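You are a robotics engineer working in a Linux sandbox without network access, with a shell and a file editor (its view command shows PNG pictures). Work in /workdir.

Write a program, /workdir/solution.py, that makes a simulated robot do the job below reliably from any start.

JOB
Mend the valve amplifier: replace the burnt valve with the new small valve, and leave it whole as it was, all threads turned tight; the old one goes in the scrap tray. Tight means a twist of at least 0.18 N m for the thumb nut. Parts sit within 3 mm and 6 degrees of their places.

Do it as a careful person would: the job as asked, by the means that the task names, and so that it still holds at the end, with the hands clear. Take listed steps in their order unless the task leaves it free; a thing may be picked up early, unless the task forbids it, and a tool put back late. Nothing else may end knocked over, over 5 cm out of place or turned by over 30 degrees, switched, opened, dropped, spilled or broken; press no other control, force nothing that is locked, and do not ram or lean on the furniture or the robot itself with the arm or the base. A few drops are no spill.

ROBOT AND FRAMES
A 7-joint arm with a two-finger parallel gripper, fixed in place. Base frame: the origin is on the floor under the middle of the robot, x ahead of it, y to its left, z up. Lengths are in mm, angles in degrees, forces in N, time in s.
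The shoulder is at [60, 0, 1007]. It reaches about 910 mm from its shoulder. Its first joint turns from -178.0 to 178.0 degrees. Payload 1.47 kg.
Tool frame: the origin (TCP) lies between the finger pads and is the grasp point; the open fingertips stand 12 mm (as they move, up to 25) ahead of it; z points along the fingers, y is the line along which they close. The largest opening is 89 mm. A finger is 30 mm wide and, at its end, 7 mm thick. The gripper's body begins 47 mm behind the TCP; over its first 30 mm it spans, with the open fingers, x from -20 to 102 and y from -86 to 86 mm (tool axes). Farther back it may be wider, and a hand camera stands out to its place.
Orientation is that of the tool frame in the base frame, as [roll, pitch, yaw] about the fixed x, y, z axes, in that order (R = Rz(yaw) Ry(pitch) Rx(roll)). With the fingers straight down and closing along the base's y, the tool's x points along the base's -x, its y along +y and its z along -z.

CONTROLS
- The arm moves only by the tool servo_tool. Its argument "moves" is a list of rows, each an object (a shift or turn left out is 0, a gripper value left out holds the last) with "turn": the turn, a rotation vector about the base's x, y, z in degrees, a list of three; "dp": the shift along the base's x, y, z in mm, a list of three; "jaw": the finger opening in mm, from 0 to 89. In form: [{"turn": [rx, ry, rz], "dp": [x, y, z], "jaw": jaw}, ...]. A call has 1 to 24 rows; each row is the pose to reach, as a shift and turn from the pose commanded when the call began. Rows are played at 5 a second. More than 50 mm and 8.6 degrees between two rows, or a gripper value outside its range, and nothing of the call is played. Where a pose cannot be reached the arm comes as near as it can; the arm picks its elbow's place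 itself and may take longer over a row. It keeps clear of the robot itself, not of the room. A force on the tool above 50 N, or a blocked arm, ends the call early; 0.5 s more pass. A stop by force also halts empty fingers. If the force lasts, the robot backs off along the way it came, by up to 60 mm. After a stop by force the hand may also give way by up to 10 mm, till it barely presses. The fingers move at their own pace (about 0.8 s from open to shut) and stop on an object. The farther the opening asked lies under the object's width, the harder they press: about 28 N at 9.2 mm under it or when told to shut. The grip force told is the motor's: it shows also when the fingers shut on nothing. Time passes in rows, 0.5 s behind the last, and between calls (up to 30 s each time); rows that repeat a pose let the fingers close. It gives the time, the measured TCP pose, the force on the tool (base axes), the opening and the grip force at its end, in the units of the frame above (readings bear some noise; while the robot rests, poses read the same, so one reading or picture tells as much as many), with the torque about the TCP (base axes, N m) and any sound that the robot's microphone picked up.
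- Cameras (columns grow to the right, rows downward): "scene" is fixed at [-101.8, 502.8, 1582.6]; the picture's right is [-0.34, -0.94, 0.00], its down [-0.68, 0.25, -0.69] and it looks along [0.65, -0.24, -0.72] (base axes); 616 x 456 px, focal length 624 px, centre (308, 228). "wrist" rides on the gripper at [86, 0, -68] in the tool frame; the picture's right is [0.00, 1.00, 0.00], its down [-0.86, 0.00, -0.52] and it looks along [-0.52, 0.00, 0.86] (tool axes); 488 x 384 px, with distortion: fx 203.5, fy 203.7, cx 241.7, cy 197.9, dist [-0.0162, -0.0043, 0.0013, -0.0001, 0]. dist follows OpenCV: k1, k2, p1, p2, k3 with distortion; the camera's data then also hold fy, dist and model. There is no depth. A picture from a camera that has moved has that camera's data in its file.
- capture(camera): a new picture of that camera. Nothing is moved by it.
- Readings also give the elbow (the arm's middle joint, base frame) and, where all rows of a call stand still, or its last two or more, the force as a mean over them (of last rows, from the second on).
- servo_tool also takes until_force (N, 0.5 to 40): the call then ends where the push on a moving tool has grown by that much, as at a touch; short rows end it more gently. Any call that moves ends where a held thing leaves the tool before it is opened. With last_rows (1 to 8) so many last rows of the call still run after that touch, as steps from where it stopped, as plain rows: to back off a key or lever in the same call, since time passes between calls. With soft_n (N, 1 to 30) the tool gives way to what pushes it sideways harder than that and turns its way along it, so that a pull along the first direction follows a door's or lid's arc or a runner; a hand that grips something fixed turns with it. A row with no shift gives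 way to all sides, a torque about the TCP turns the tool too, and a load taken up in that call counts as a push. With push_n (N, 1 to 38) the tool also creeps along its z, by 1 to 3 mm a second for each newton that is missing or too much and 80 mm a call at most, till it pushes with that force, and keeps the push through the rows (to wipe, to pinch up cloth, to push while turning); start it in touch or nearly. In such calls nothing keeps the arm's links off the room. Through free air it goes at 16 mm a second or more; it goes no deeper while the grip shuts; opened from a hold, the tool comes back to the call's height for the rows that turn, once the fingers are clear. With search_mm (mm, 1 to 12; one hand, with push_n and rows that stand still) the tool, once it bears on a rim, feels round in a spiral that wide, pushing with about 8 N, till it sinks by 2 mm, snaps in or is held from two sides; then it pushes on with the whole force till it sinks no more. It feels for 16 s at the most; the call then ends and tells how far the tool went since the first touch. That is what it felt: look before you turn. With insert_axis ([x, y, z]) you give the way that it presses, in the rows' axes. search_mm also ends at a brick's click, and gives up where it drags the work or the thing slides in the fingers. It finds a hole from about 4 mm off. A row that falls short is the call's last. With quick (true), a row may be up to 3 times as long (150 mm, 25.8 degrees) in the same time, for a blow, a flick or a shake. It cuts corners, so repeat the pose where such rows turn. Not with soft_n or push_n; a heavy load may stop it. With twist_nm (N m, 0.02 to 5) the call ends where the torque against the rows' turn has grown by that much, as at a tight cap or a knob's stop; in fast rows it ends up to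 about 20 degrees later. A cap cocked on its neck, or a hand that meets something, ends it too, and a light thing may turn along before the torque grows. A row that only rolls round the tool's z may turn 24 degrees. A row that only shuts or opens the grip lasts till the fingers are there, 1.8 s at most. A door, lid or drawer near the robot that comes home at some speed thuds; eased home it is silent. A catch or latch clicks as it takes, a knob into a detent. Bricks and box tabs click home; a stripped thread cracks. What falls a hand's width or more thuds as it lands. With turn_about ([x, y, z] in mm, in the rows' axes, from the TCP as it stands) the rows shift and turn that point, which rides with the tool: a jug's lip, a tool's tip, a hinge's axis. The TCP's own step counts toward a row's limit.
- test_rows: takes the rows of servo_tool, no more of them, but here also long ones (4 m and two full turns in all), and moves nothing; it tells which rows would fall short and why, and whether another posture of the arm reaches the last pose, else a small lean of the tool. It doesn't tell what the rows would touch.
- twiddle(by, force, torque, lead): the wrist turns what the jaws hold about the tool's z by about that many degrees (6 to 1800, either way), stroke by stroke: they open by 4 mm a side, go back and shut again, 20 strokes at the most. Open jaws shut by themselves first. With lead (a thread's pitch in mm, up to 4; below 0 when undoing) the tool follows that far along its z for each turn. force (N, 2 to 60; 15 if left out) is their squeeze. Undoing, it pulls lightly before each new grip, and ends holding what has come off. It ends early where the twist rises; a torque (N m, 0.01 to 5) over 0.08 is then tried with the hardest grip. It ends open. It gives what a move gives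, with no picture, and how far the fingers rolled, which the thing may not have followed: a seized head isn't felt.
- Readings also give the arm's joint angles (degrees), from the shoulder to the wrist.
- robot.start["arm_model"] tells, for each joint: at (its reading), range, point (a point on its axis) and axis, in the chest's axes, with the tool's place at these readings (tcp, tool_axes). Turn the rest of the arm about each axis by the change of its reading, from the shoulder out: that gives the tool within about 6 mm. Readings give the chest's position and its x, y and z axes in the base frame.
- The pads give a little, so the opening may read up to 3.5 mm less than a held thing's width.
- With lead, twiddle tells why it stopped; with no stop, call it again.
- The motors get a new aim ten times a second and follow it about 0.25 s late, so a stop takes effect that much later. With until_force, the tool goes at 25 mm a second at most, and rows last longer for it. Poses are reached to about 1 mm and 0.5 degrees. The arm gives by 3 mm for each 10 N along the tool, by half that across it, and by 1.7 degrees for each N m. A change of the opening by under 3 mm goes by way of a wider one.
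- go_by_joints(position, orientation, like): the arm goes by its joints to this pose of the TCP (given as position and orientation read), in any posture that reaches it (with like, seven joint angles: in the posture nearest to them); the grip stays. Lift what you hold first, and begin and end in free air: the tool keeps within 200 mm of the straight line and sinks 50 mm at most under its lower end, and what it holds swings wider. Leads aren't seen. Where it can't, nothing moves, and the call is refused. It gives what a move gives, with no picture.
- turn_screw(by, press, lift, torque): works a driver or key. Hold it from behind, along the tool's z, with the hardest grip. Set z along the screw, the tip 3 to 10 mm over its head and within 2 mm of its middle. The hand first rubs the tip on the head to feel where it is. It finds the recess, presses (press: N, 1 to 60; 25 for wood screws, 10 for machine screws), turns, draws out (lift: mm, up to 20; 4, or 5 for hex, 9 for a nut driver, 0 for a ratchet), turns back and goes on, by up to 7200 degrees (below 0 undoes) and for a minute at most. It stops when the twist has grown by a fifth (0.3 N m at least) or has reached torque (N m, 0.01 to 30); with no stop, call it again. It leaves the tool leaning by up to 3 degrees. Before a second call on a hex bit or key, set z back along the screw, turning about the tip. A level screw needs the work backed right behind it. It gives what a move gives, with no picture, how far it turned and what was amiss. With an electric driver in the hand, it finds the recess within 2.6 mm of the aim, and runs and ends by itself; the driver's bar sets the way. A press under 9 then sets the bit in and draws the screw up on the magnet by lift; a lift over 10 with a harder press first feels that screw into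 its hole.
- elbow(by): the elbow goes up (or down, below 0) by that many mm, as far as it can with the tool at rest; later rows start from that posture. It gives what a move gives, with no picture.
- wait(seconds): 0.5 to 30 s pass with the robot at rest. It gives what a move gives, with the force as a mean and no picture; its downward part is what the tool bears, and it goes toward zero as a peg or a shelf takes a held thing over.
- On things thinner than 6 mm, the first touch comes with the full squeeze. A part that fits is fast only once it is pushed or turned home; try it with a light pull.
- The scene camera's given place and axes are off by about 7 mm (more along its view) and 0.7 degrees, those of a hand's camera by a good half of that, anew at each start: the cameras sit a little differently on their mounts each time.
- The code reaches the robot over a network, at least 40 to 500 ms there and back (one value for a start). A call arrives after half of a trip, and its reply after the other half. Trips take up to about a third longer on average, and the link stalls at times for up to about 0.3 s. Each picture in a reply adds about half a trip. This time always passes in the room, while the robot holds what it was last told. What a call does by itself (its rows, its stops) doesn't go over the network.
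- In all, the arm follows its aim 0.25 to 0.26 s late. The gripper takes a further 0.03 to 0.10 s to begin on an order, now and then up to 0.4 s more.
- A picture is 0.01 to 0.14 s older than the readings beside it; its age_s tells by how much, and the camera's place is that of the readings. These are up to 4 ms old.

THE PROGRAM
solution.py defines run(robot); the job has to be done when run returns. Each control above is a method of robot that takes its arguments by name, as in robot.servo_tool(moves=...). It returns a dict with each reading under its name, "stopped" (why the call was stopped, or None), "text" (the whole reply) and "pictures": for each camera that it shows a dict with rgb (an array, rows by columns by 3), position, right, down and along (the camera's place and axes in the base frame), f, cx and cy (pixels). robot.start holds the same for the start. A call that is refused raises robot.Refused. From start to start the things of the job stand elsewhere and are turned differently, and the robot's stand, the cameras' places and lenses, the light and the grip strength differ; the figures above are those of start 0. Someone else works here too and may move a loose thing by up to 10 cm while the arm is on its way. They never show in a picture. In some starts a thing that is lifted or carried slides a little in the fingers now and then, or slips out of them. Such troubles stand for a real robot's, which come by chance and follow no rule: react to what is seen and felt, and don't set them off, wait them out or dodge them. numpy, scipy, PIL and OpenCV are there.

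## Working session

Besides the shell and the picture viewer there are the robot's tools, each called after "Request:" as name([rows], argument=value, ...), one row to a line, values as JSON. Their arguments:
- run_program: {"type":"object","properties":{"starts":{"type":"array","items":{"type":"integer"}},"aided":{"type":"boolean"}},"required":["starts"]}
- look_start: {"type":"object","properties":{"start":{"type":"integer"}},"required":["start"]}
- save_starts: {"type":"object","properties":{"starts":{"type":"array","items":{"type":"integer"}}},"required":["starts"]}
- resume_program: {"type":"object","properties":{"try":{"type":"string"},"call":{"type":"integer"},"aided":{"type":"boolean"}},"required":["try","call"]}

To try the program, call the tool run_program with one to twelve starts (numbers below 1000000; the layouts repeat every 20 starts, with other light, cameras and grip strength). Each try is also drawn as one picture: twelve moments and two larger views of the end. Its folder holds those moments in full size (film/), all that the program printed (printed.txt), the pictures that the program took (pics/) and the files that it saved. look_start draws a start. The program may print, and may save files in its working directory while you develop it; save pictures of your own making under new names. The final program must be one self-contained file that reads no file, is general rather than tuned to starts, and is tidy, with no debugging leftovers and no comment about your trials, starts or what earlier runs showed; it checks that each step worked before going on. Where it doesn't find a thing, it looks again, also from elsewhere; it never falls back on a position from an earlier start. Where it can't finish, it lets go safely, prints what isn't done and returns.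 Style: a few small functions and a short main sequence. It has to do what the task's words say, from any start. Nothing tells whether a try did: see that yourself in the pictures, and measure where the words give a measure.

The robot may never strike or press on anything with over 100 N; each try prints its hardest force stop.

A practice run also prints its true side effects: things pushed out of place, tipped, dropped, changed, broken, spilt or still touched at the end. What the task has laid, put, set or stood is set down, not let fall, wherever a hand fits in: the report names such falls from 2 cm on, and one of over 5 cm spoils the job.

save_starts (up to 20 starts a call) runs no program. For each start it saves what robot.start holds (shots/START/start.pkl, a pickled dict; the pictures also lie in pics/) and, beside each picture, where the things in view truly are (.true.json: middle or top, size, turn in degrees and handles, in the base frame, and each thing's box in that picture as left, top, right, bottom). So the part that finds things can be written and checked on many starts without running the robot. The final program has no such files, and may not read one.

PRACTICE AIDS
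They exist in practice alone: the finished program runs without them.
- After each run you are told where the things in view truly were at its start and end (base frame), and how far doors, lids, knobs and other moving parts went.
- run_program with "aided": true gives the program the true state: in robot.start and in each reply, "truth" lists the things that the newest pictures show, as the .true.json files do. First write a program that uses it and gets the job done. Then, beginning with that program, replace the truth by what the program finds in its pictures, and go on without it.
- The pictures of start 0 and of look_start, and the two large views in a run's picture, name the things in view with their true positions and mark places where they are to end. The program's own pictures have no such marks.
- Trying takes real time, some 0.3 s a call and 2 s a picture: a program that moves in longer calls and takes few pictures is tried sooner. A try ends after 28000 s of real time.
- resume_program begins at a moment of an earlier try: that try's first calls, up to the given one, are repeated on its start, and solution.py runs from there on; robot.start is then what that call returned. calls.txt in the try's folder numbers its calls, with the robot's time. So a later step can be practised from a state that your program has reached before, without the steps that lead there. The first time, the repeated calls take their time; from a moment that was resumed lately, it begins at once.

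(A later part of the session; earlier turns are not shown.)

Request:
run_program(starts=[0,1,2,3,4,5,6,7,8,9,10,11], aided=true)

```text
start 0: the program ran to its end; ended at 37 s after 22 calls; force stops 0; side effects: none; picture: runs/017_start0/film.png
truly, at the start (base frame, mm): valve amplifier middle [506.0, 400.0, 819.0], turned -46.0 degrees; valve cage middle [485.0, 380.0, 838.0], turned -46.0 degrees; tall valve middle [485.0, 380.0, 838.0], turned -46.0 degrees; tall valve middle [513.0, 352.0, 838.0], turned -46.0 degrees; small valve middle [365.0, 520.0, 777.0], turned -57.0 degrees; shield can middle [458.0, 409.0, 833.0], turned -46.0 degrees; thumb nut middle [432.0, 435.0, 884.0], turned -46.0 degrees; thumb nut middle [538.0, 326.0, 884.0], turned -46.0 degrees; scrap top [749.0, 307.0, 754.0], turned -53.0 degrees
truly, at the end (base frame, mm): valve amplifier middle [506.0, 400.0, 819.0], turned -46.0 degrees; valve cage middle [485.0, 380.0, 838.0], turned -46.0 degrees; small valve middle [365.0, 520.0, 777.0], turned -57.0 degrees; thumb nut middle [432.0, 435.0, 884.0], turned -46.0 degrees; thumb nut middle [538.0, 326.0, 884.0], turned -46.0 degrees; scrap top [749.0, 307.0, 754.0], turned -53.0 degrees; scrap tray middle [749.0, 307.0, 764.0], turned -53.0 degrees
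over 3.6 [417.1, 320.2, 1139.4] [41.0, -14.9, 0.8, 110.8, 0.1, 64.2, 0.2]
high 6.0 [484.5, 379.1, 1059.5] [40.6, 18.6, 1.3, 77.9, -0.2, 83.3, 0.2]
hover-80 9.6 [485.9, 380.3, 970.5] [47.5, 19.7, -6.9, 90.9, 2.6, 69.7, 78.1]
hover0 13.2 [485.9, 380.5, 970.0] [38.6, 19.5, 3.9, 91.3, -1.6, 69.2, 0.9]
hover80 16.7 [486.2, 381.3, 969.8] [31.7, 19.8, 12.1, 91.4, -4.4, 69.0, -77.2]
left20 19.8 [313.6, 475.9, 1008.9] [44.3, 1.2, 17.7, 113.2, -0.5, 50.7, 0.3]
left40 22.4 [136.3, 534.3, 1010.1] [53.7, 1.4, 28.5, 112.9, -1.0, 51.0, 0.7]
valve0 26.5 [364.1, 520.7, 919.5] [48.1, 28.8, 14.9, 87.0, -8.0, 65.3, 4.9]
valve-70 29.8 [365.4, 520.0, 919.8] [56.3, 28.1, 4.1, 86.9, -2.1, 65.1, 71.3]
right 36.2 [575.7, 154.9, 1009.1] [20.6, 1.1, -3.9, 113.3, 0.1, 50.8, -0.5]

start 1: the program ran to its end; ended at 34 s after 22 calls; force stops 0; side effects: none; picture: runs/017_start1/film.png
truly, at the start (base frame, mm): valve amplifier middle [418.0, 350.0, 819.0], turned -52.0 degrees; valve cage middle [396.0, 333.0, 838.0], turned -52.0 degrees; small valve middle [519.0, 475.0, 777.0], turned 48.0 degrees; thumb nut middle [349.0, 392.0, 884.0], turned -52.0 degrees; thumb nut middle [443.0, 273.0, 884.0], turned -52.0 degrees; scrap top [572.0, 187.0, 754.0], turned -84.0 degrees; valve holder middle [454.0, 521.0, 762.0], turned -24.0 degrees; amplifier leaflet middle [603.0, 590.0, 883.0], turned -45.0 degrees
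truly, at the end (base frame, mm): valve amplifier middle [418.0, 350.0, 819.0], turned -52.0 degrees; valve cage middle [396.0, 333.0, 838.0], turned -52.0 degrees; small valve middle [519.0, 475.0, 777.0], turned 48.0 degrees; thumb nut middle [349.0, 392.0, 884.0], turned -52.0 degrees; thumb nut middle [443.0, 273.0, 884.0], turned -52.0 degrees; scrap top [572.0, 187.0, 754.0], turned -84.0 degrees; scrap tray middle [572.0, 187.0, 764.0], turned -84.0 degrees; ink pad middle [873.0, 343.0, 758.0], turned -45.0 degrees; valve holder middle [454.0, 521.0, 762.0], turned -24.0 degrees; amplifier leaflet middle [603.0, 590.0, 883.0], turned -45.0 degrees
truly, parts that move: black disc case lid turns from 0 (shut) to 170 (open) degrees: -0 at the start, -0 to -0 on the way, -0 at the end
over 3.2 [403.6, 335.9, 1139.7] [43.9, -14.8, 0.3, 110.6, 0.1, 64.2, 0.0]
high 5.0 [395.6, 332.4, 1058.5] [43.6, -1.3, 1.2, 103.4, -0.1, 78.0, 0.5]
hover-80 8.4 [395.8, 331.2, 970.2] [41.8, 0.4, 2.8, 115.9, 0.1, 63.7, 80.2]
hover0 11.8 [395.8, 332.8, 970.4] [40.3, 0.6, 4.4, 115.7, 0.0, 63.8, 0.2]
hover80 15.1 [395.9, 333.4, 970.2] [38.9, 0.6, 5.9, 115.7, -0.1, 63.7, -79.7]
left20 17.9 [293.9, 487.6, 1008.3] [47.9, 1.4, 16.5, 113.2, -0.4, 50.4, 0.2]
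left40 20.1 [115.4, 536.7, 1009.6] [57.0, 1.2, 27.3, 113.4, -0.8, 50.5, 0.4]
valve0 25.0 [520.0, 475.6, 920.3] [42.8, 42.1, 5.1, 64.3, -3.5, 73.7, 1.6]
valve-70 27.9 [519.5, 474.2, 919.7] [49.8, 41.6, -6.4, 65.4, 4.6, 73.0, 67.8]
right 33.4 [570.7, 179.2, 1008.3] [24.3, 1.6, -5.0, 112.9, 0.0, 50.6, 0.1]

start 2: the program ran to its end; ended at 30 s after 22 calls; force stops 0; side effects: none; picture: runs/017_start2/film.png
truly, at the start (base frame, mm): valve amplifier middle [488.0, 361.0, 819.0], turned -60.0 degrees; valve cage middle [464.0, 347.0, 838.0], turned -60.0 degrees; small valve middle [285.0, 540.0, 777.0], turned 94.0 degrees; shield can middle [444.0, 382.0, 833.0], turned -60.0 degrees; thumb nut middle [426.0, 413.0, 884.0], turned -60.0 degrees; thumb nut middle [502.0, 282.0, 884.0], turned -60.0 degrees; scrap top [627.0, 165.0, 754.0], turned -65.0 degrees
truly, at the end (base frame, mm): valve amplifier middle [488.0, 361.0, 819.0], turned -60.0 degrees; valve cage middle [464.0, 347.0, 838.0], turned -60.0 degrees; small valve middle [285.0, 540.0, 777.0], turned 94.0 degrees; shield can middle [444.0, 382.0, 833.0], turned -60.0 degrees; thumb nut middle [426.0, 413.0, 884.0], turned -60.0 degrees; thumb nut middle [502.0, 282.0, 884.0], turned -60.0 degrees; scrap top [627.0, 165.0, 754.0], turned -65.0 degrees; scrap tray middle [627.0, 165.0, 764.0], turned -65.0 degrees; amplifier leaflet middle [643.0, 532.0, 883.0], turned -49.0 degrees; ink pad middle [908.0, 308.0, 758.0], turned -45.0 degrees
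truly, parts that move: disc write button slides from 0 (shut) to 2 (open) mm: -0 at the start, -0 to -0 on the way, -0 at the end
over 3.4 [426.6, 309.6, 1139.8] [42.2, -14.9, -1.7, 110.8, -0.6, 64.1, 0.4]
high 4.9 [463.7, 347.3, 1058.2] [41.8, 10.7, -1.2, 88.8, 0.2, 80.5, 0.3]
hover-80 7.8 [464.4, 347.0, 970.0] [46.0, 12.1, -5.9, 101.4, 1.4, 66.7, 79.4]
hover0 10.7 [464.0, 347.3, 970.2] [39.0, 11.9, 2.0, 101.7, -0.7, 66.5, 0.9]
hover80 13.7 [463.1, 346.6, 970.1] [31.9, 11.9, 9.7, 101.9, -2.4, 66.5, -77.8]
left20 16.2 [328.6, 469.2, 1010.8] [43.7, 1.3, 16.7, 112.9, -0.6, 50.8, 0.6]
left40 18.2 [153.1, 532.0, 1008.9] [53.0, 1.4, 27.4, 113.2, -1.2, 50.5, 0.8]
valve0 21.4 [284.2, 539.1, 918.4] [52.8, 25.1, 17.8, 93.1, -8.6, 63.1, 5.6]
valve-70 24.1 [285.4, 540.1, 920.1] [60.9, 24.6, 7.8, 92.3, -3.4, 63.5, 72.0]
right 30.2 [581.9, 139.3, 1008.9] [20.8, 1.2, -5.9, 113.2, 0.2, 50.5, -0.4]

start 3: the program ran to its end; ended at 30 s after 22 calls; force stops 0; side effects: none; picture: runs/017_start3/film.png
truly, at the start (base frame, mm): valve amplifier middle [470.0, 401.0, 819.0], turned 7.0 degrees; valve cage middle [473.0, 373.0, 838.0], turned 7.0 degrees; tall valve middle [473.0, 373.0, 838.0], turned 7.0 degrees; tall valve middle [513.0, 378.0, 838.0], turned 7.0 degrees; small valve middle [351.0, 526.0, 777.0], turned -61.0 degrees; shield can middle [433.0, 368.0, 833.0], turned 7.0 degrees; thumb nut middle [398.0, 364.0, 884.0], turned 7.0 degrees; thumb nut middle [549.0, 382.0, 884.0], turned 7.0 degrees; scrap top [638.0, 226.0, 754.0], turned -64.0 degrees; scrap tray middle [638.0, 226.0, 764.0], turned -64.0 degrees
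truly, at the end (base frame, mm): valve amplifier middle [470.0, 401.0, 819.0], turned 7.0 degrees; valve cage middle [473.0, 373.0, 838.0], turned 7.0 degrees; tall valve middle [473.0, 373.0, 838.0], turned 7.0 degrees; tall valve middle [513.0, 378.0, 838.0], turned 7.0 degrees; small valve middle [351.0, 526.0, 777.0], turned -61.0 degrees; shield can middle [433.0, 368.0, 833.0], turned 7.0 degrees; thumb nut middle [398.0, 364.0, 884.0], turned 7.0 degrees; thumb nut middle [549.0, 382.0, 884.0], turned 7.0 degrees; scrap top [638.0, 226.0, 754.0], turned -64.0 degrees; scrap tray middle [638.0, 226.0, 764.0], turned -64.0 degrees; amplifier leaflet middle [638.0, 585.0, 883.0], turned -44.0 degrees
over 3.4 [403.4, 336.3, 1139.9] [44.5, -14.7, 0.0, 110.6, -0.2, 64.3, 0.2]
high 5.0 [472.3, 372.7, 1056.5] [42.8, 15.7, -0.9, 82.5, 0.4, 81.8, -2.5]
hover-80 7.9 [472.5, 371.9, 969.7] [48.9, 16.3, -7.8, 96.0, 2.3, 67.6, 76.1]
hover0 10.9 [473.1, 373.2, 970.4] [40.2, 16.6, 2.1, 95.3, -0.6, 68.1, -1.9]
hover80 14.0 [473.6, 373.8, 970.7] [31.6, 16.9, 12.1, 95.3, -3.8, 68.0, -79.9]
left20 16.4 [293.4, 488.1, 1011.7] [45.3, 1.4, 19.3, 112.7, -0.8, 51.0, 0.7]
left40 18.3 [112.5, 538.8, 1010.5] [54.7, 1.7, 30.1, 112.7, -1.5, 50.9, 1.0]
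valve0 21.9 [351.5, 525.4, 921.8] [49.2, 28.3, 15.1, 87.2, -7.9, 65.7, 4.7]
valve-70 24.5 [351.8, 526.0, 920.0] [57.4, 27.8, 4.4, 87.4, -2.1, 64.9, 71.2]
right 30.2 [570.7, 179.0, 1006.3] [22.4, 1.5, -3.1, 113.4, 0.2, 50.0, 0.0]

start 4: the program ran to its end; ended at 31 s after 22 calls; force stops 0; side effects: none; picture: runs/017_start4/film.png
truly, at the start (base frame, mm): valve amplifier middle [380.0, 437.0, 819.0], turned -45.0 degrees; valve cage middle [360.0, 417.0, 838.0], turned -45.0 degrees; small valve middle [280.0, 611.0, 760.0], turned 112.0 degrees; shield can middle [332.0, 445.0, 833.0], turned -45.0 degrees; thumb nut middle [306.0, 470.0, 884.0], turned -45.0 degrees; thumb nut middle [415.0, 363.0, 884.0], turned -45.0 degrees; scrap top [565.0, 275.0, 754.0], turned -65.0 degrees
truly, at the end (base frame, mm): valve amplifier middle [380.0, 437.0, 819.0], turned -45.0 degrees; valve cage middle [360.0, 417.0, 838.0], turned -45.0 degrees; small valve middle [280.0, 611.0, 760.0], turned 112.0 degrees; thumb nut middle [306.0, 470.0, 884.0], turned -45.0 degrees; thumb nut middle [415.0, 363.0, 884.0], turned -45.0 degrees; scrap top [565.0, 275.0, 754.0], turned -65.0 degrees; scrap tray middle [565.0, 275.0, 764.0], turned -65.0 degrees; ink pad middle [802.0, 343.0, 758.0], turned -45.0 degrees; amplifier leaflet middle [502.0, 613.0, 883.0], turned -44.0 degrees
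over 2.8 [344.0, 387.1, 1139.4] [53.1, -14.8, 0.6, 110.8, 0.1, 64.0, 0.0]
high 4.5 [360.4, 417.6, 1060.1] [52.7, 7.0, 1.7, 93.2, -0.1, 79.8, 0.6]
hover-80 7.5 [360.7, 416.7, 970.1] [55.1, 8.4, -0.9, 106.2, 0.1, 65.6, 80.1]
hover0 10.5 [360.3, 417.3, 969.9] [49.3, 8.4, 5.3, 106.3, -1.1, 65.3, 1.4]
hover80 13.7 [359.9, 416.9, 969.7] [43.4, 8.4, 11.5, 106.5, -1.9, 65.2, -78.2]
left20 16.4 [210.4, 518.4, 1009.9] [54.3, 1.4, 19.7, 112.8, -0.5, 51.1, 0.4]
left40 18.4 [23.8, 538.4, 1009.3] [63.5, 1.4, 30.7, 113.2, -1.2, 50.7, 0.8]
valve0 22.2 [280.5, 610.2, 919.1] [61.2, 39.3, 13.8, 70.1, -9.1, 71.6, 4.4]
valve-70 25.0 [280.0, 610.5, 919.8] [68.7, 38.4, 2.1, 70.5, -1.3, 71.0, 70.5]
right 30.8 [533.4, 258.8, 1009.6] [31.3, 1.1, -2.6, 113.3, 0.0, 50.6, -0.3]

start 5: the program ran to its end; ended at 41 s after 22 calls; force stops 0; side effects: none; picture: runs/017_start5/film.png
truly, at the start (base frame, mm): valve amplifier middle [410.0, 373.0, 819.0], turned -37.0 degrees; valve cage middle [393.0, 350.0, 838.0], turned -37.0 degrees; tall valve middle [393.0, 350.0, 838.0], turned -37.0 degrees; tall valve middle [424.0, 326.0, 838.0], turned -37.0 degrees; small valve middle [253.0, 666.0, 777.0], turned 122.0 degrees; shield can middle [361.0, 375.0, 833.0], turned -37.0 degrees; thumb nut middle [332.0, 397.0, 884.0], turned -37.0 degrees; thumb nut middle [453.0, 304.0, 884.0], turned -37.0 degrees; scrap top [545.0, 203.0, 754.0], turned -67.0 degrees
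truly, at the end (base frame, mm): valve amplifier middle [410.0, 373.0, 819.0], turned -37.0 degrees; valve cage middle [393.0, 350.0, 838.0], turned -37.0 degrees; tall valve middle [393.0, 350.0, 838.0], turned -37.0 degrees; tall valve middle [424.0, 326.0, 838.0], turned -37.0 degrees; small valve middle [253.0, 666.0, 777.0], turned 122.0 degrees; shield can middle [361.0, 375.0, 833.0], turned -37.0 degrees; thumb nut middle [332.0, 397.0, 884.0], turned -37.0 degrees; thumb nut middle [453.0, 304.0, 884.0], turned -37.0 degrees; scrap top [545.0, 203.0, 754.0], turned -67.0 degrees; scrap tray middle [545.0, 203.0, 764.0], turned -67.0 degrees; ink pad middle [802.0, 343.0, 758.0], turned -45.0 degrees; amplifier leaflet middle [532.0, 590.0, 883.0], turned -45.0 degrees
over 2.8 [389.1, 349.3, 1139.7] [47.7, -14.9, -0.8, 110.8, -0.3, 64.1, 0.2]
high 5.2 [393.0, 350.1, 1060.2] [46.9, 0.8, -0.5, 100.7, 0.0, 78.5, -0.5]
hover-80 9.1 [393.1, 350.4, 970.3] [46.4, 2.6, 0.2, 113.4, -0.3, 64.1, 79.7]
hover0 12.9 [392.8, 350.4, 969.8] [43.6, 2.4, 3.0, 113.7, -0.3, 63.7, -0.1]
hover80 17.1 [393.6, 350.7, 969.8] [40.8, 2.6, 5.7, 113.4, -0.2, 63.9, -80.3]
left20 20.6 [272.8, 497.0, 1010.1] [50.8, 1.5, 16.1, 112.7, -0.3, 51.0, 0.0]
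left40 23.6 [89.6, 539.2, 1010.0] [60.0, 1.3, 27.1, 113.1, -0.7, 50.6, 0.5]
valve0 28.3 [251.5, 659.8, 920.7] [66.8, 51.7, 15.3, 48.9, -12.0, 80.7, 4.4]
valve-70 31.9 [251.8, 659.5, 920.6] [71.7, 50.8, 4.4, 49.5, -3.2, 79.8, 71.2]
right 39.8 [560.2, 200.0, 1011.2] [27.3, 0.9, -5.5, 113.2, 0.1, 51.0, 0.1]

start 6: the program ran to its end; ended at 31 s after 22 calls; force stops 0; side effects: none; picture: runs/017_start6/film.png
truly, at the start (base frame, mm): valve amplifier middle [357.0, -460.0, 819.0], turned -136.0 degrees; valve cage middle [338.0, -440.0, 838.0], turned -136.0 degrees; tall valve middle [338.0, -440.0, 838.0], turned -136.0 degrees; tall valve middle [309.0, -468.0, 838.0], turned -136.0 degrees; small valve middle [592.0, -405.0, 760.0], turned -138.0 degrees; shield can middle [366.0, -412.0, 833.0], turned -136.0 degrees; thumb nut middle [392.0, -387.0, 884.0], turned -136.0 degrees; thumb nut middle [283.0, -493.0, 884.0], turned -136.0 degrees; scrap top [223.0, -711.0, 754.0], turned -164.0 degrees; valve holder middle [543.0, -347.0, 762.0], turned -137.0 degrees; orange patch lead middle [683.0, -20.0, 754.0]
truly, at the end (base frame, mm): valve amplifier middle [357.0, -460.0, 819.0], turned -136.0 degrees; valve cage middle [338.0, -440.0, 838.0], turned -136.0 degrees; small valve middle [592.0, -405.0, 760.0], turned -138.0 degrees; thumb nut middle [392.0, -387.0, 884.0], turned -136.0 degrees; thumb nut middle [283.0, -493.0, 884.0], turned -136.0 degrees; scrap top [223.0, -711.0, 754.0], turned -164.0 degrees; scrap tray middle [223.0, -711.0, 764.0], turned -164.0 degrees
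truly, parts that move: disc writer lid turns from 0 (shut) to 100 (open) degrees: -0 at the start, -0 to -0 on the way, -0 at the end
over 3.7 [319.9, -403.1, 1140.4] [-55.9, -15.0, -1.1, 110.7, -0.3, 64.2, 0.1]
high 5.1 [337.4, -443.1, 1058.9] [-55.7, 8.5, -2.5, 91.6, 0.3, 79.8, -1.2]
hover-80 8.2 [337.8, -440.5, 970.1] [-49.6, 9.9, -8.7, 104.4, 1.6, 66.0, 78.3]
hover0 11.3 [338.4, -440.4, 969.3] [-53.3, 9.7, -4.6, 104.7, 0.6, 65.7, -0.8]
hover80 14.2 [338.0, -438.9, 968.7] [-62.5, 9.4, 5.3, 105.2, -1.1, 65.3, -79.8]
left20 16.6 [488.5, -327.3, 1010.1] [-48.8, 1.0, 11.5, 113.4, -0.1, 50.6, -0.1]
left40 18.5 [573.5, -157.5, 1009.5] [-37.1, 0.7, 20.2, 113.8, -0.6, 50.6, 0.3]
valve0 22.3 [588.1, -403.8, 921.3] [-44.1, 43.3, 11.3, 62.7, -7.9, 74.5, 3.4]
valve-70 24.9 [592.4, -405.9, 920.1] [-38.0, 44.2, 1.2, 60.7, -0.9, 74.9, 70.3]
right 30.9 [134.2, -537.6, 1010.7] [-69.9, 1.8, -12.5, 112.2, 0.8, 51.2, -0.7]

start 7: the program ran to its end; ended at 34 s after 22 calls; force stops 0; side effects: none; picture: runs/017_start7/film.png
truly, at the start (base frame, mm): valve amplifier middle [525.0, 406.0, 819.0], turned -34.0 degrees; valve cage middle [510.0, 382.0, 838.0], turned -34.0 degrees; tall valve middle [509.0, 382.0, 838.0], turned -34.0 degrees; tall valve middle [543.0, 360.0, 838.0], turned -34.0 degrees; small valve middle [413.0, 513.0, 777.0], turned 180.0 degrees; shield can middle [476.0, 404.0, 833.0], turned -34.0 degrees; thumb nut middle [446.0, 424.0, 884.0], turned -34.0 degrees; thumb nut middle [573.0, 340.0, 884.0], turned -34.0 degrees; scrap top [679.0, 205.0, 754.0], turned -61.0 degrees
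truly, at the end (base frame, mm): valve amplifier middle [525.0, 406.0, 819.0], turned -34.0 degrees; valve cage middle [510.0, 382.0, 838.0], turned -34.0 degrees; small valve middle [413.0, 513.0, 777.0], turned 180.0 degrees; thumb nut middle [446.0, 424.0, 884.0], turned -34.0 degrees; thumb nut middle [573.0, 340.0, 884.0], turned -34.0 degrees; scrap top [679.0, 205.0, 754.0], turned -61.0 degrees; scrap tray middle [679.0, 205.0, 764.0], turned -61.0 degrees; amplifier leaflet middle [712.0, 532.0, 883.0], turned -47.0 degrees
over 3.6 [421.4, 316.2, 1139.8] [41.4, -14.9, -0.2, 110.8, -0.1, 64.0, 0.3]
high 5.8 [509.9, 383.1, 1061.2] [40.5, 24.1, -0.2, 69.7, 0.1, 86.1, -0.7]
hover-80 9.2 [509.3, 382.2, 969.5] [48.2, 23.8, -9.9, 85.5, 4.2, 71.1, 76.8]
hover0 12.5 [509.5, 382.3, 969.9] [38.6, 23.5, 2.3, 85.6, -1.2, 70.9, 0.0]
hover80 15.9 [509.0, 382.9, 970.1] [29.0, 24.0, 14.5, 85.6, -6.3, 71.0, -76.7]
left20 18.7 [320.5, 473.3, 1009.0] [41.8, 1.3, 19.5, 113.3, -0.5, 50.4, 0.4]
left40 20.8 [142.2, 534.0, 1010.8] [51.4, 1.4, 30.2, 113.0, -1.1, 50.8, 1.1]
valve0 25.0 [413.4, 512.6, 919.4] [45.7, 32.9, 13.2, 80.3, -7.7, 67.7, 4.1]
valve-70 28.0 [413.3, 513.0, 920.3] [54.0, 32.2, 1.9, 80.5, -0.8, 67.3, 70.5]
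right 33.8 [580.0, 150.1, 1009.4] [19.6, 1.4, -3.5, 113.0, 0.2, 50.5, -0.1]

start 8: the program ran to its end; ended at 35 s after 22 calls; force stops 0; side effects: none; picture: runs/017_start8/film.png
truly, at the start (base frame, mm): valve amplifier middle [230.0, 351.0, 819.0], turned -39.0 degrees; valve cage middle [212.0, 329.0, 838.0], turned -39.0 degrees; small valve middle [214.0, 630.0, 777.0], turned -54.0 degrees; thumb nut middle [153.0, 377.0, 884.0], turned -39.0 degrees; thumb nut middle [271.0, 282.0, 884.0], turned -39.0 degrees; scrap top [509.0, 266.0, 754.0], turned -74.0 degrees; scrap tray middle [509.0, 266.0, 764.0], turned -74.0 degrees
truly, at the end (base frame, mm): valve amplifier middle [230.0, 351.0, 819.0], turned -39.0 degrees; valve cage middle [212.0, 329.0, 838.0], turned -39.0 degrees; tall valve middle [243.0, 304.0, 838.0], turned -39.0 degrees; small valve middle [214.0, 630.0, 777.0], turned -54.0 degrees; thumb nut middle [153.0, 377.0, 884.0], turned -39.0 degrees; thumb nut middle [271.0, 282.0, 884.0], turned -39.0 degrees; scrap top [509.0, 266.0, 754.0], turned -74.0 degrees; scrap tray middle [509.0, 266.0, 764.0], turned -74.0 degrees; amplifier leaflet middle [472.0, 576.0, 883.0], turned -46.0 degrees; ink pad middle [732.0, 343.0, 758.0], turned -45.0 degrees
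over 3.6 [269.4, 431.8, 1139.8] [59.1, -15.1, 4.3, 110.9, 1.5, 63.9, -1.2]
high 5.8 [212.5, 325.1, 1059.5] [61.4, -23.4, 2.8, 124.6, 1.2, 78.8, -0.6]
hover-80 9.1 [213.7, 329.2, 969.4] [48.7, -21.1, 14.8, 136.8, 5.8, 64.0, 75.7]
hover0 12.4 [212.5, 329.3, 969.0] [61.9, -20.5, 3.0, 137.0, 1.2, 63.6, 0.0]
hover80 15.7 [212.1, 328.8, 970.1] [72.2, -21.0, -6.3, 137.2, -2.8, 63.6, -76.5]
left20 18.8 [114.6, 538.5, 1011.8] [73.9, 1.4, 10.4, 112.5, -0.5, 51.2, 0.4]
left40 21.2 [-72.5, 525.3, 1009.7] [82.2, 1.7, 22.2, 112.7, -0.9, 50.7, 0.7]
valve0 25.7 [215.0, 630.5, 921.8] [73.3, 38.9, 4.5, 69.5, -3.0, 71.9, 1.4]
valve-70 28.9 [213.8, 630.3, 920.0] [82.3, 38.8, -9.2, 70.3, 6.2, 71.4, 66.7]
right 35.0 [477.7, 340.4, 1012.3] [50.4, 1.0, -11.3, 113.0, 0.5, 51.1, -0.5]

start 9: the program ran to its end; ended at 37 s after 22 calls; force stops 0; side effects: none; picture: runs/017_start9/film.png
truly, at the start (base frame, mm): valve amplifier middle [438.0, 403.0, 819.0], turned -55.0 degrees; valve cage middle [415.0, 387.0, 838.0], turned -55.0 degrees; small valve middle [372.0, 530.0, 761.0], turned -57.0 degrees; shield can middle [393.0, 420.0, 833.0], turned -55.0 degrees; thumb nut middle [372.0, 449.0, 884.0], turned -55.0 degrees; thumb nut middle [458.0, 324.0, 884.0], turned -55.0 degrees; scrap top [604.0, 253.0, 754.0], turned -23.0 degrees; valve holder middle [291.0, 515.0, 762.0], turned -58.0 degrees; amplifier leaflet middle [542.0, 621.0, 883.0], turned -47.0 degrees
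truly, at the end (base frame, mm): valve amplifier middle [438.0, 403.0, 819.0], turned -55.0 degrees; valve cage middle [415.0, 387.0, 838.0], turned -55.0 degrees; thumb nut middle [372.0, 449.0, 884.0], turned -55.0 degrees; thumb nut middle [458.0, 324.0, 884.0], turned -55.0 degrees; scrap top [604.0, 253.0, 754.0], turned -23.0 degrees; scrap tray middle [604.0, 253.0, 764.0], turned -23.0 degrees; ink pad middle [873.0, 343.0, 758.0], turned -45.0 degrees
over 3.2 [388.2, 349.5, 1140.6] [42.9, -15.2, 3.3, 111.0, 1.2, 63.9, -0.9]
high 5.3 [415.2, 387.6, 1060.0] [43.1, 9.5, 4.9, 90.1, -0.8, 80.6, 1.2]
hover-80 8.9 [415.6, 387.1, 970.0] [46.8, 10.6, 0.6, 103.4, 0.0, 66.1, 80.4]
hover0 12.5 [415.1, 387.1, 970.2] [40.5, 10.6, 7.7, 103.4, -1.7, 66.2, 1.8]
hover80 16.1 [414.7, 387.3, 969.8] [38.4, 10.6, 9.9, 103.7, -2.2, 65.8, -77.7]
left20 19.2 [272.2, 496.5, 1010.2] [49.6, 1.2, 17.4, 113.1, -0.3, 50.6, 0.4]
left40 21.8 [90.5, 538.8, 1010.4] [58.7, 1.4, 28.3, 112.9, -0.9, 51.0, 0.4]
valve0 26.8 [371.3, 528.8, 920.0] [50.7, 30.8, 11.7, 83.2, -6.5, 66.8, 3.9]
valve-70 30.1 [371.7, 529.4, 919.7] [58.9, 30.4, 0.7, 83.2, -0.1, 66.3, 70.1]
right 36.5 [561.4, 199.9, 1009.7] [25.6, 1.3, -4.0, 112.9, 0.6, 51.0, -0.5]

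start 10: the program ran to its end; ended at 31 s after 22 calls; force stops 0; side effects: none; picture: runs/017_start10/film.png
truly, at the start (base frame, mm): valve amplifier middle [622.0, 11.0, 819.0], turned -95.0 degrees; valve cage middle [594.0, 13.0, 838.0], turned -95.0 degrees; small valve middle [735.0, -67.0, 777.0], turned -83.0 degrees; shield can middle [597.0, 53.0, 833.0], turned -95.0 degrees; thumb nut middle [600.0, 89.0, 884.0], turned -95.0 degrees; thumb nut middle [587.0, -62.0, 884.0], turned -95.0 degrees; scrap top [733.0, -233.0, 754.0], turned -113.0 degrees
truly, at the end (base frame, mm): valve amplifier middle [622.0, 11.0, 819.0], turned -95.0 degrees; valve cage middle [594.0, 13.0, 838.0], turned -95.0 degrees; small valve middle [735.0, -67.0, 777.0], turned -83.0 degrees; thumb nut middle [600.0, 89.0, 884.0], turned -95.0 degrees; thumb nut middle [587.0, -62.0, 884.0], turned -95.0 degrees; scrap top [733.0, -233.0, 754.0], turned -113.0 degrees; scrap tray middle [733.0, -233.0, 764.0], turned -113.0 degrees; amplifier leaflet middle [935.0, -54.0, 883.0], turned -93.0 degrees
over 3.3 [539.8, 9.4, 1140.2] [3.2, -15.0, -1.7, 110.8, -0.7, 64.0, 0.7]
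high 5.0 [594.9, 14.1, 1059.4] [3.1, 11.4, -1.8, 87.7, 0.5, 81.1, 0.2]
hover-80 8.0 [593.8, 13.6, 970.0] [8.5, 12.4, -7.8, 101.2, 1.9, 66.7, 78.9]
hover0 11.1 [594.8, 13.8, 969.9] [2.3, 12.4, -0.8, 101.0, 0.0, 66.7, 0.5]
hover80 14.2 [594.2, 13.3, 969.6] [-4.2, 12.2, 6.1, 101.5, -1.3, 66.3, -78.7]
left20 16.6 [562.8, 193.8, 1009.7] [8.6, 0.9, 12.5, 113.5, -0.3, 50.4, -0.1]
left40 18.5 [466.3, 354.5, 1010.2] [18.8, 1.0, 22.5, 113.5, -0.7, 50.4, 0.5]
valve0 23.5 [734.3, -67.1, 920.0] [-5.4, 47.0, -0.6, 56.0, 0.5, 76.9, -0.3]
valve-70 26.3 [735.1, -67.8, 919.2] [0.6, 47.7, -12.1, 55.9, 9.2, 77.1, 66.0]
right 31.0 [553.9, -218.9, 1010.8] [-14.3, 1.3, -9.6, 112.9, 0.1, 51.0, 0.1]

start 11: the program ran to its end; ended at 30 s after 22 calls; force stops 0; side effects: none; picture: runs/017_start11/film.png
truly, at the start (base frame, mm): valve amplifier middle [207.0, 452.0, 819.0], turned -47.0 degrees; valve cage middle [187.0, 433.0, 838.0], turned -47.0 degrees; tall valve middle [187.0, 433.0, 838.0], turned -47.0 degrees; tall valve middle [215.0, 404.0, 838.0], turned -47.0 degrees; small valve middle [346.0, 581.0, 777.0], turned -86.0 degrees; shield can middle [160.0, 462.0, 833.0], turned -47.0 degrees; thumb nut middle [135.0, 488.0, 884.0], turned -47.0 degrees; thumb nut middle [239.0, 378.0, 884.0], turned -47.0 degrees; scrap top [625.0, 262.0, 754.0], turned -44.0 degrees; amplifier leaflet middle [533.0, 590.0, 883.0], turned -45.0 degrees; valve holder middle [281.0, 556.0, 762.0], turned -36.0 degrees
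truly, at the end (base frame, mm): valve amplifier middle [207.0, 452.0, 819.0], turned -47.0 degrees; valve cage middle [187.0, 433.0, 838.0], turned -47.0 degrees; tall valve middle [187.0, 433.0, 838.0], turned -47.0 degrees; tall valve middle [215.0, 404.0, 838.0], turned -47.0 degrees; small valve middle [346.0, 581.0, 777.0], turned -86.0 degrees; shield can middle [160.0, 462.0, 833.0], turned -47.0 degrees; thumb nut middle [135.0, 488.0, 884.0], turned -47.0 degrees; thumb nut middle [239.0, 378.0, 884.0], turned -47.0 degrees; scrap top [625.0, 262.0, 754.0], turned -44.0 degrees; amplifier leaflet middle [533.0, 590.0, 883.0], turned -45.0 degrees; valve holder middle [281.0, 556.0, 762.0], turned -36.0 degrees; scrap tray middle [625.0, 262.0, 764.0], turned -44.0 degrees; ink pad middle [802.0, 343.0, 758.0], turned -45.0 degrees
truly, parts that move: disc write button slides from 0 (shut) to 2 (open) mm: -0 at the start, -0 to -0 on the way, -0 at the end; disc writer lid turns from 0 (shut) to 100 (open) degrees: -0 at the start, -0 to -0 on the way, -0 at the end
over 3.3 [208.7, 456.7, 1140.3] [68.3, -14.8, 3.1, 110.5, 1.3, 64.3, -1.0]
high 4.8 [185.9, 433.5, 1061.7] [68.2, -5.4, 5.5, 107.3, 0.3, 78.2, 1.4]
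hover-80 7.7 [186.6, 433.3, 969.1] [63.2, -3.3, 10.2, 120.2, 0.9, 63.2, 81.1]
hover0 10.6 [186.6, 433.0, 970.2] [63.6, -3.6, 9.8, 120.4, 0.9, 63.1, 1.1]
hover80 13.4 [186.7, 431.8, 969.1] [64.1, -3.6, 9.3, 120.6, 0.8, 63.1, -79.0]
left20 15.9 [41.1, 541.6, 1007.4] [71.0, 1.9, 21.2, 112.8, -1.0, 50.5, 0.6]
left40 17.8 [-142.6, 500.1, 1009.4] [79.8, 1.3, 32.6, 113.3, -1.3, 50.6, 1.0]
valve0 22.9 [346.5, 583.8, 919.4] [59.6, 39.2, 6.7, 69.5, -4.5, 71.6, 2.4]
valve-70 25.6 [345.6, 580.8, 920.2] [66.8, 38.2, -4.6, 70.8, 3.1, 71.1, 68.5]
right 30.3 [427.1, 396.3, 1010.6] [45.2, 1.3, 2.0, 112.7, 0.0, 51.1, 0.3]
```

```bash
cd /workdir; cat > sv.py <<'E'
import pickle,sys,numpy as np,glob
from PIL import Image, ImageDraw
def load(run): return pickle.load(open(glob.glob(f'runs/{run}/log.pkl')[0],'rb'))
def sheet(ims,out,cols,scale=1,labels=None):
    ims=[Image.fromarray(np.ascontiguousarray(i)) for i in ims]
    ims=[i.resize((int(i.width*scale),int(i.height*scale)),Image.LANCZOS) for i in ims]
    w=max(i.width for i in ims);h=max(i.height for i in ims)
    M=Image.new('RGB',(w*cols,h*((len(ims)+cols-1)//cols)))
    for k,i in enumerate(ims):
        if labels: ImageDraw.Draw(i).text((2,2),str(labels[k]),fill=(0,255,0))
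        M.paste(i,((k%cols)*w,(k//cols)*h))
    M.save(out)
E
python3 -c "
from sv import *
L=load('017_start9'); print(L[0][1].keys(), {k:v for k,v in L[0][1].items() if k!='rgb'})
sheet([l[1]['rgb'] for l in L],'view/a.png',4,1,[l[0] for l in L])
sheet([load('017_start%d'%s)[3][1]['rgb'] for s in range(12)],'view/b.png',4,1,list(range(12)))
"
```

```text
dict_keys(['position', 'right', 'down', 'along', 'f', 'cx', 'cy', 'fy', 'dist', 'model', 'age_s', 'rgb']) {'position': array([ 427.2,  391.8, 1234.5]), 'right': array([ 7.293e-01, -6.841e-01,  1.000e-04]), 'down': array([-0.6718, -0.7161,  0.1898]), 'along': array([-0.1297, -0.1385, -0.9818]), 'f': 203.5, 'cx': 241.7, 'cy': 197.9, 'fy': 203.7, 'dist': array([-0.0162, -0.0043,  0.0013, -0.0001,  0.    ]), 'model': 'radial', 'age_s': 0.039}
```

View /workdir/view/a.png

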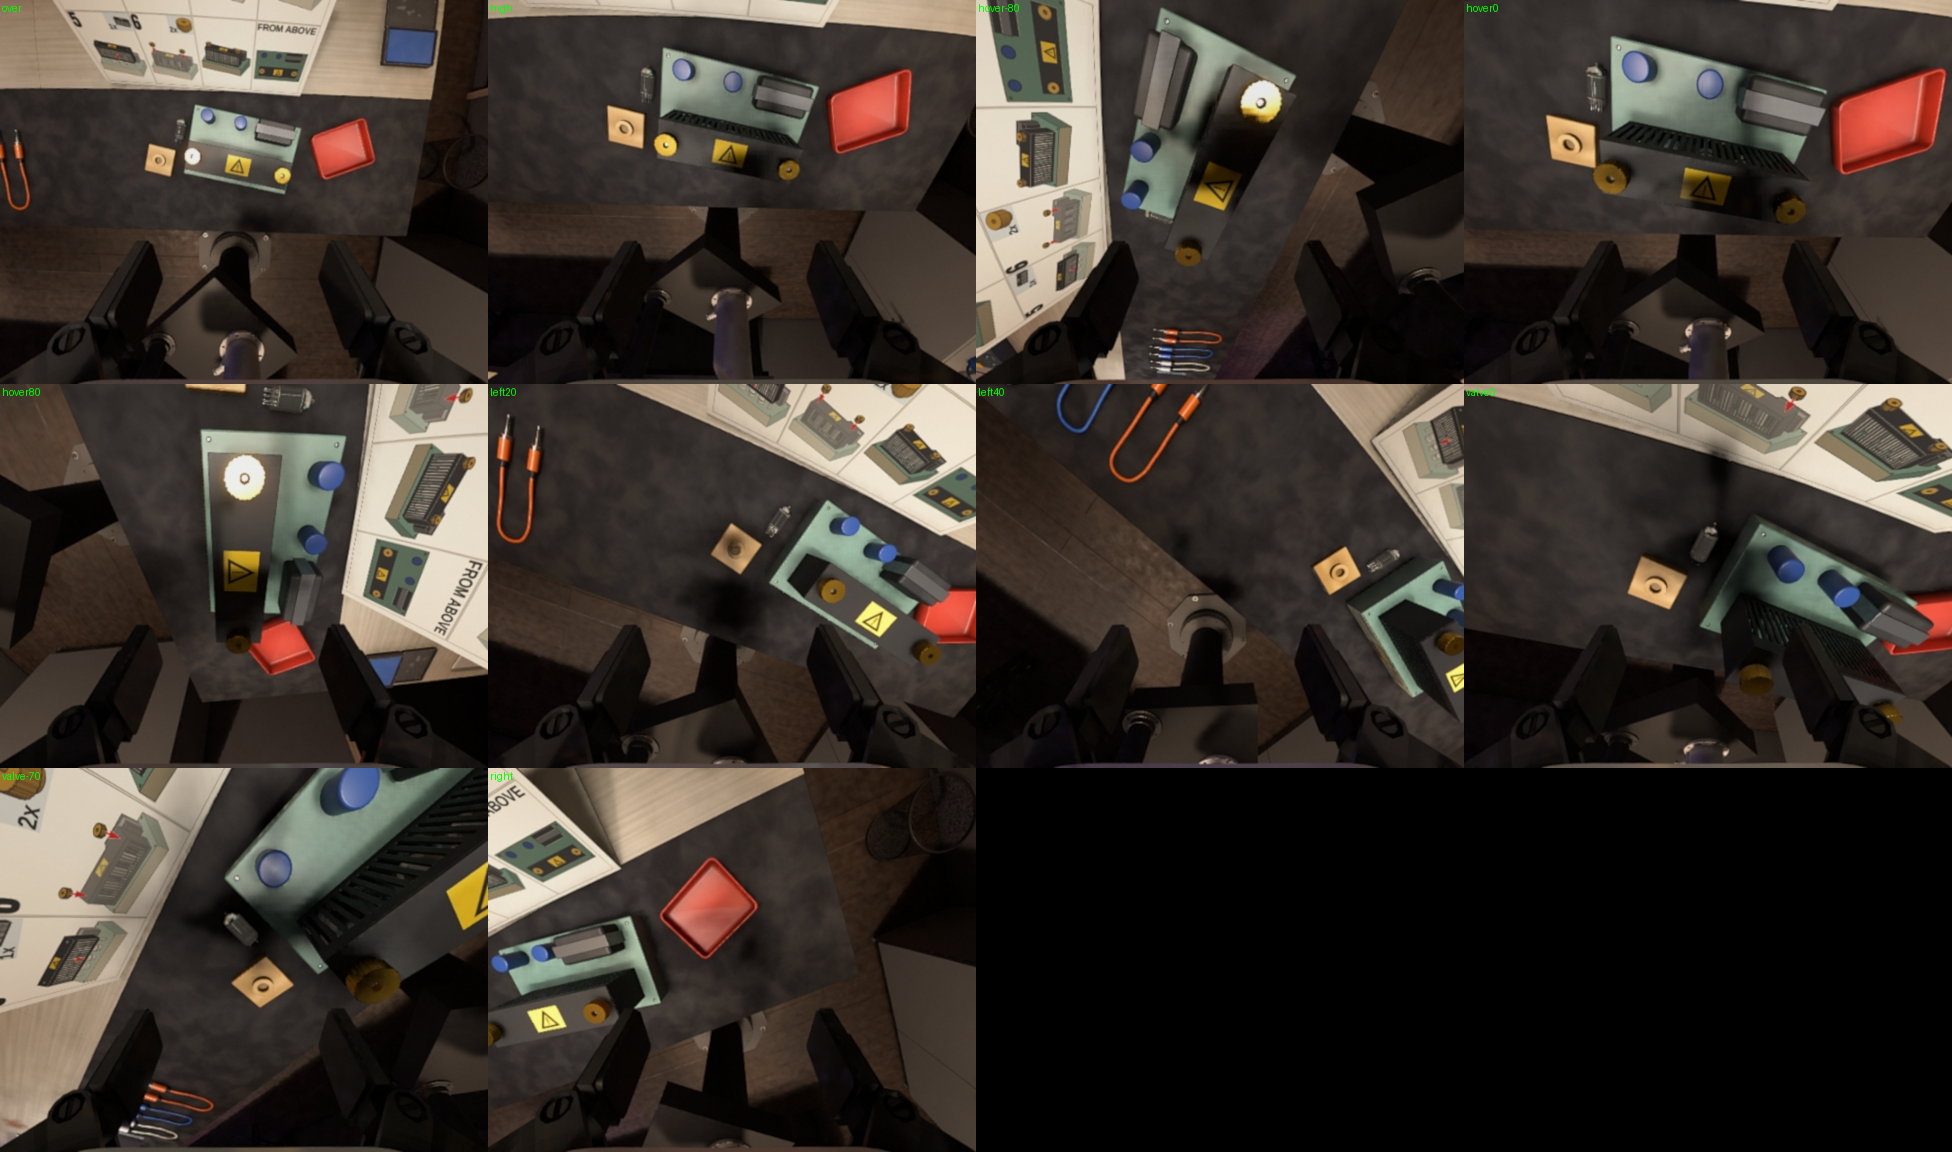

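View /workdir/view/b.png

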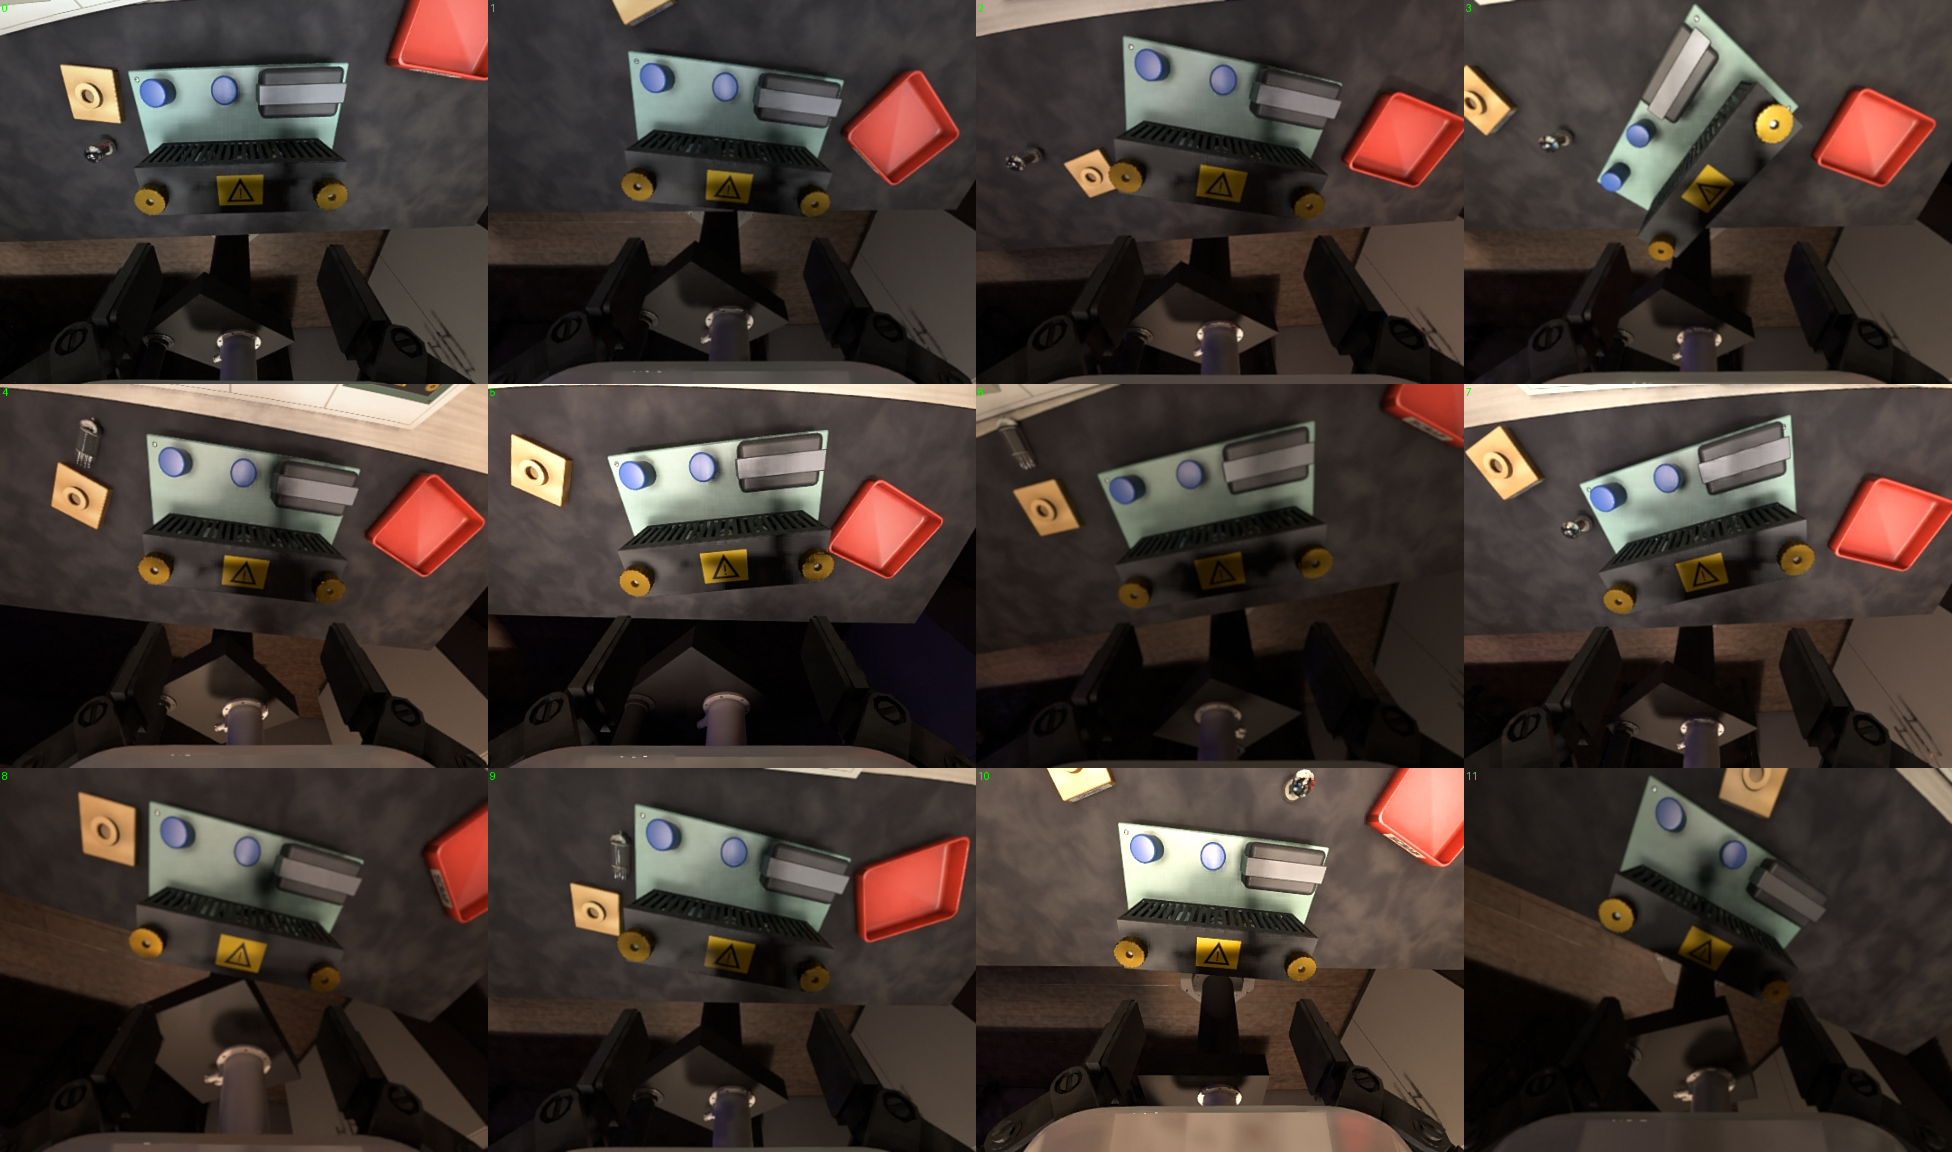

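```bash
cd /workdir; sed -i "/print(tag,a.r\['t'\]/d" solution.py; cp solution.py survey1.py
```

```text
(no output)
```

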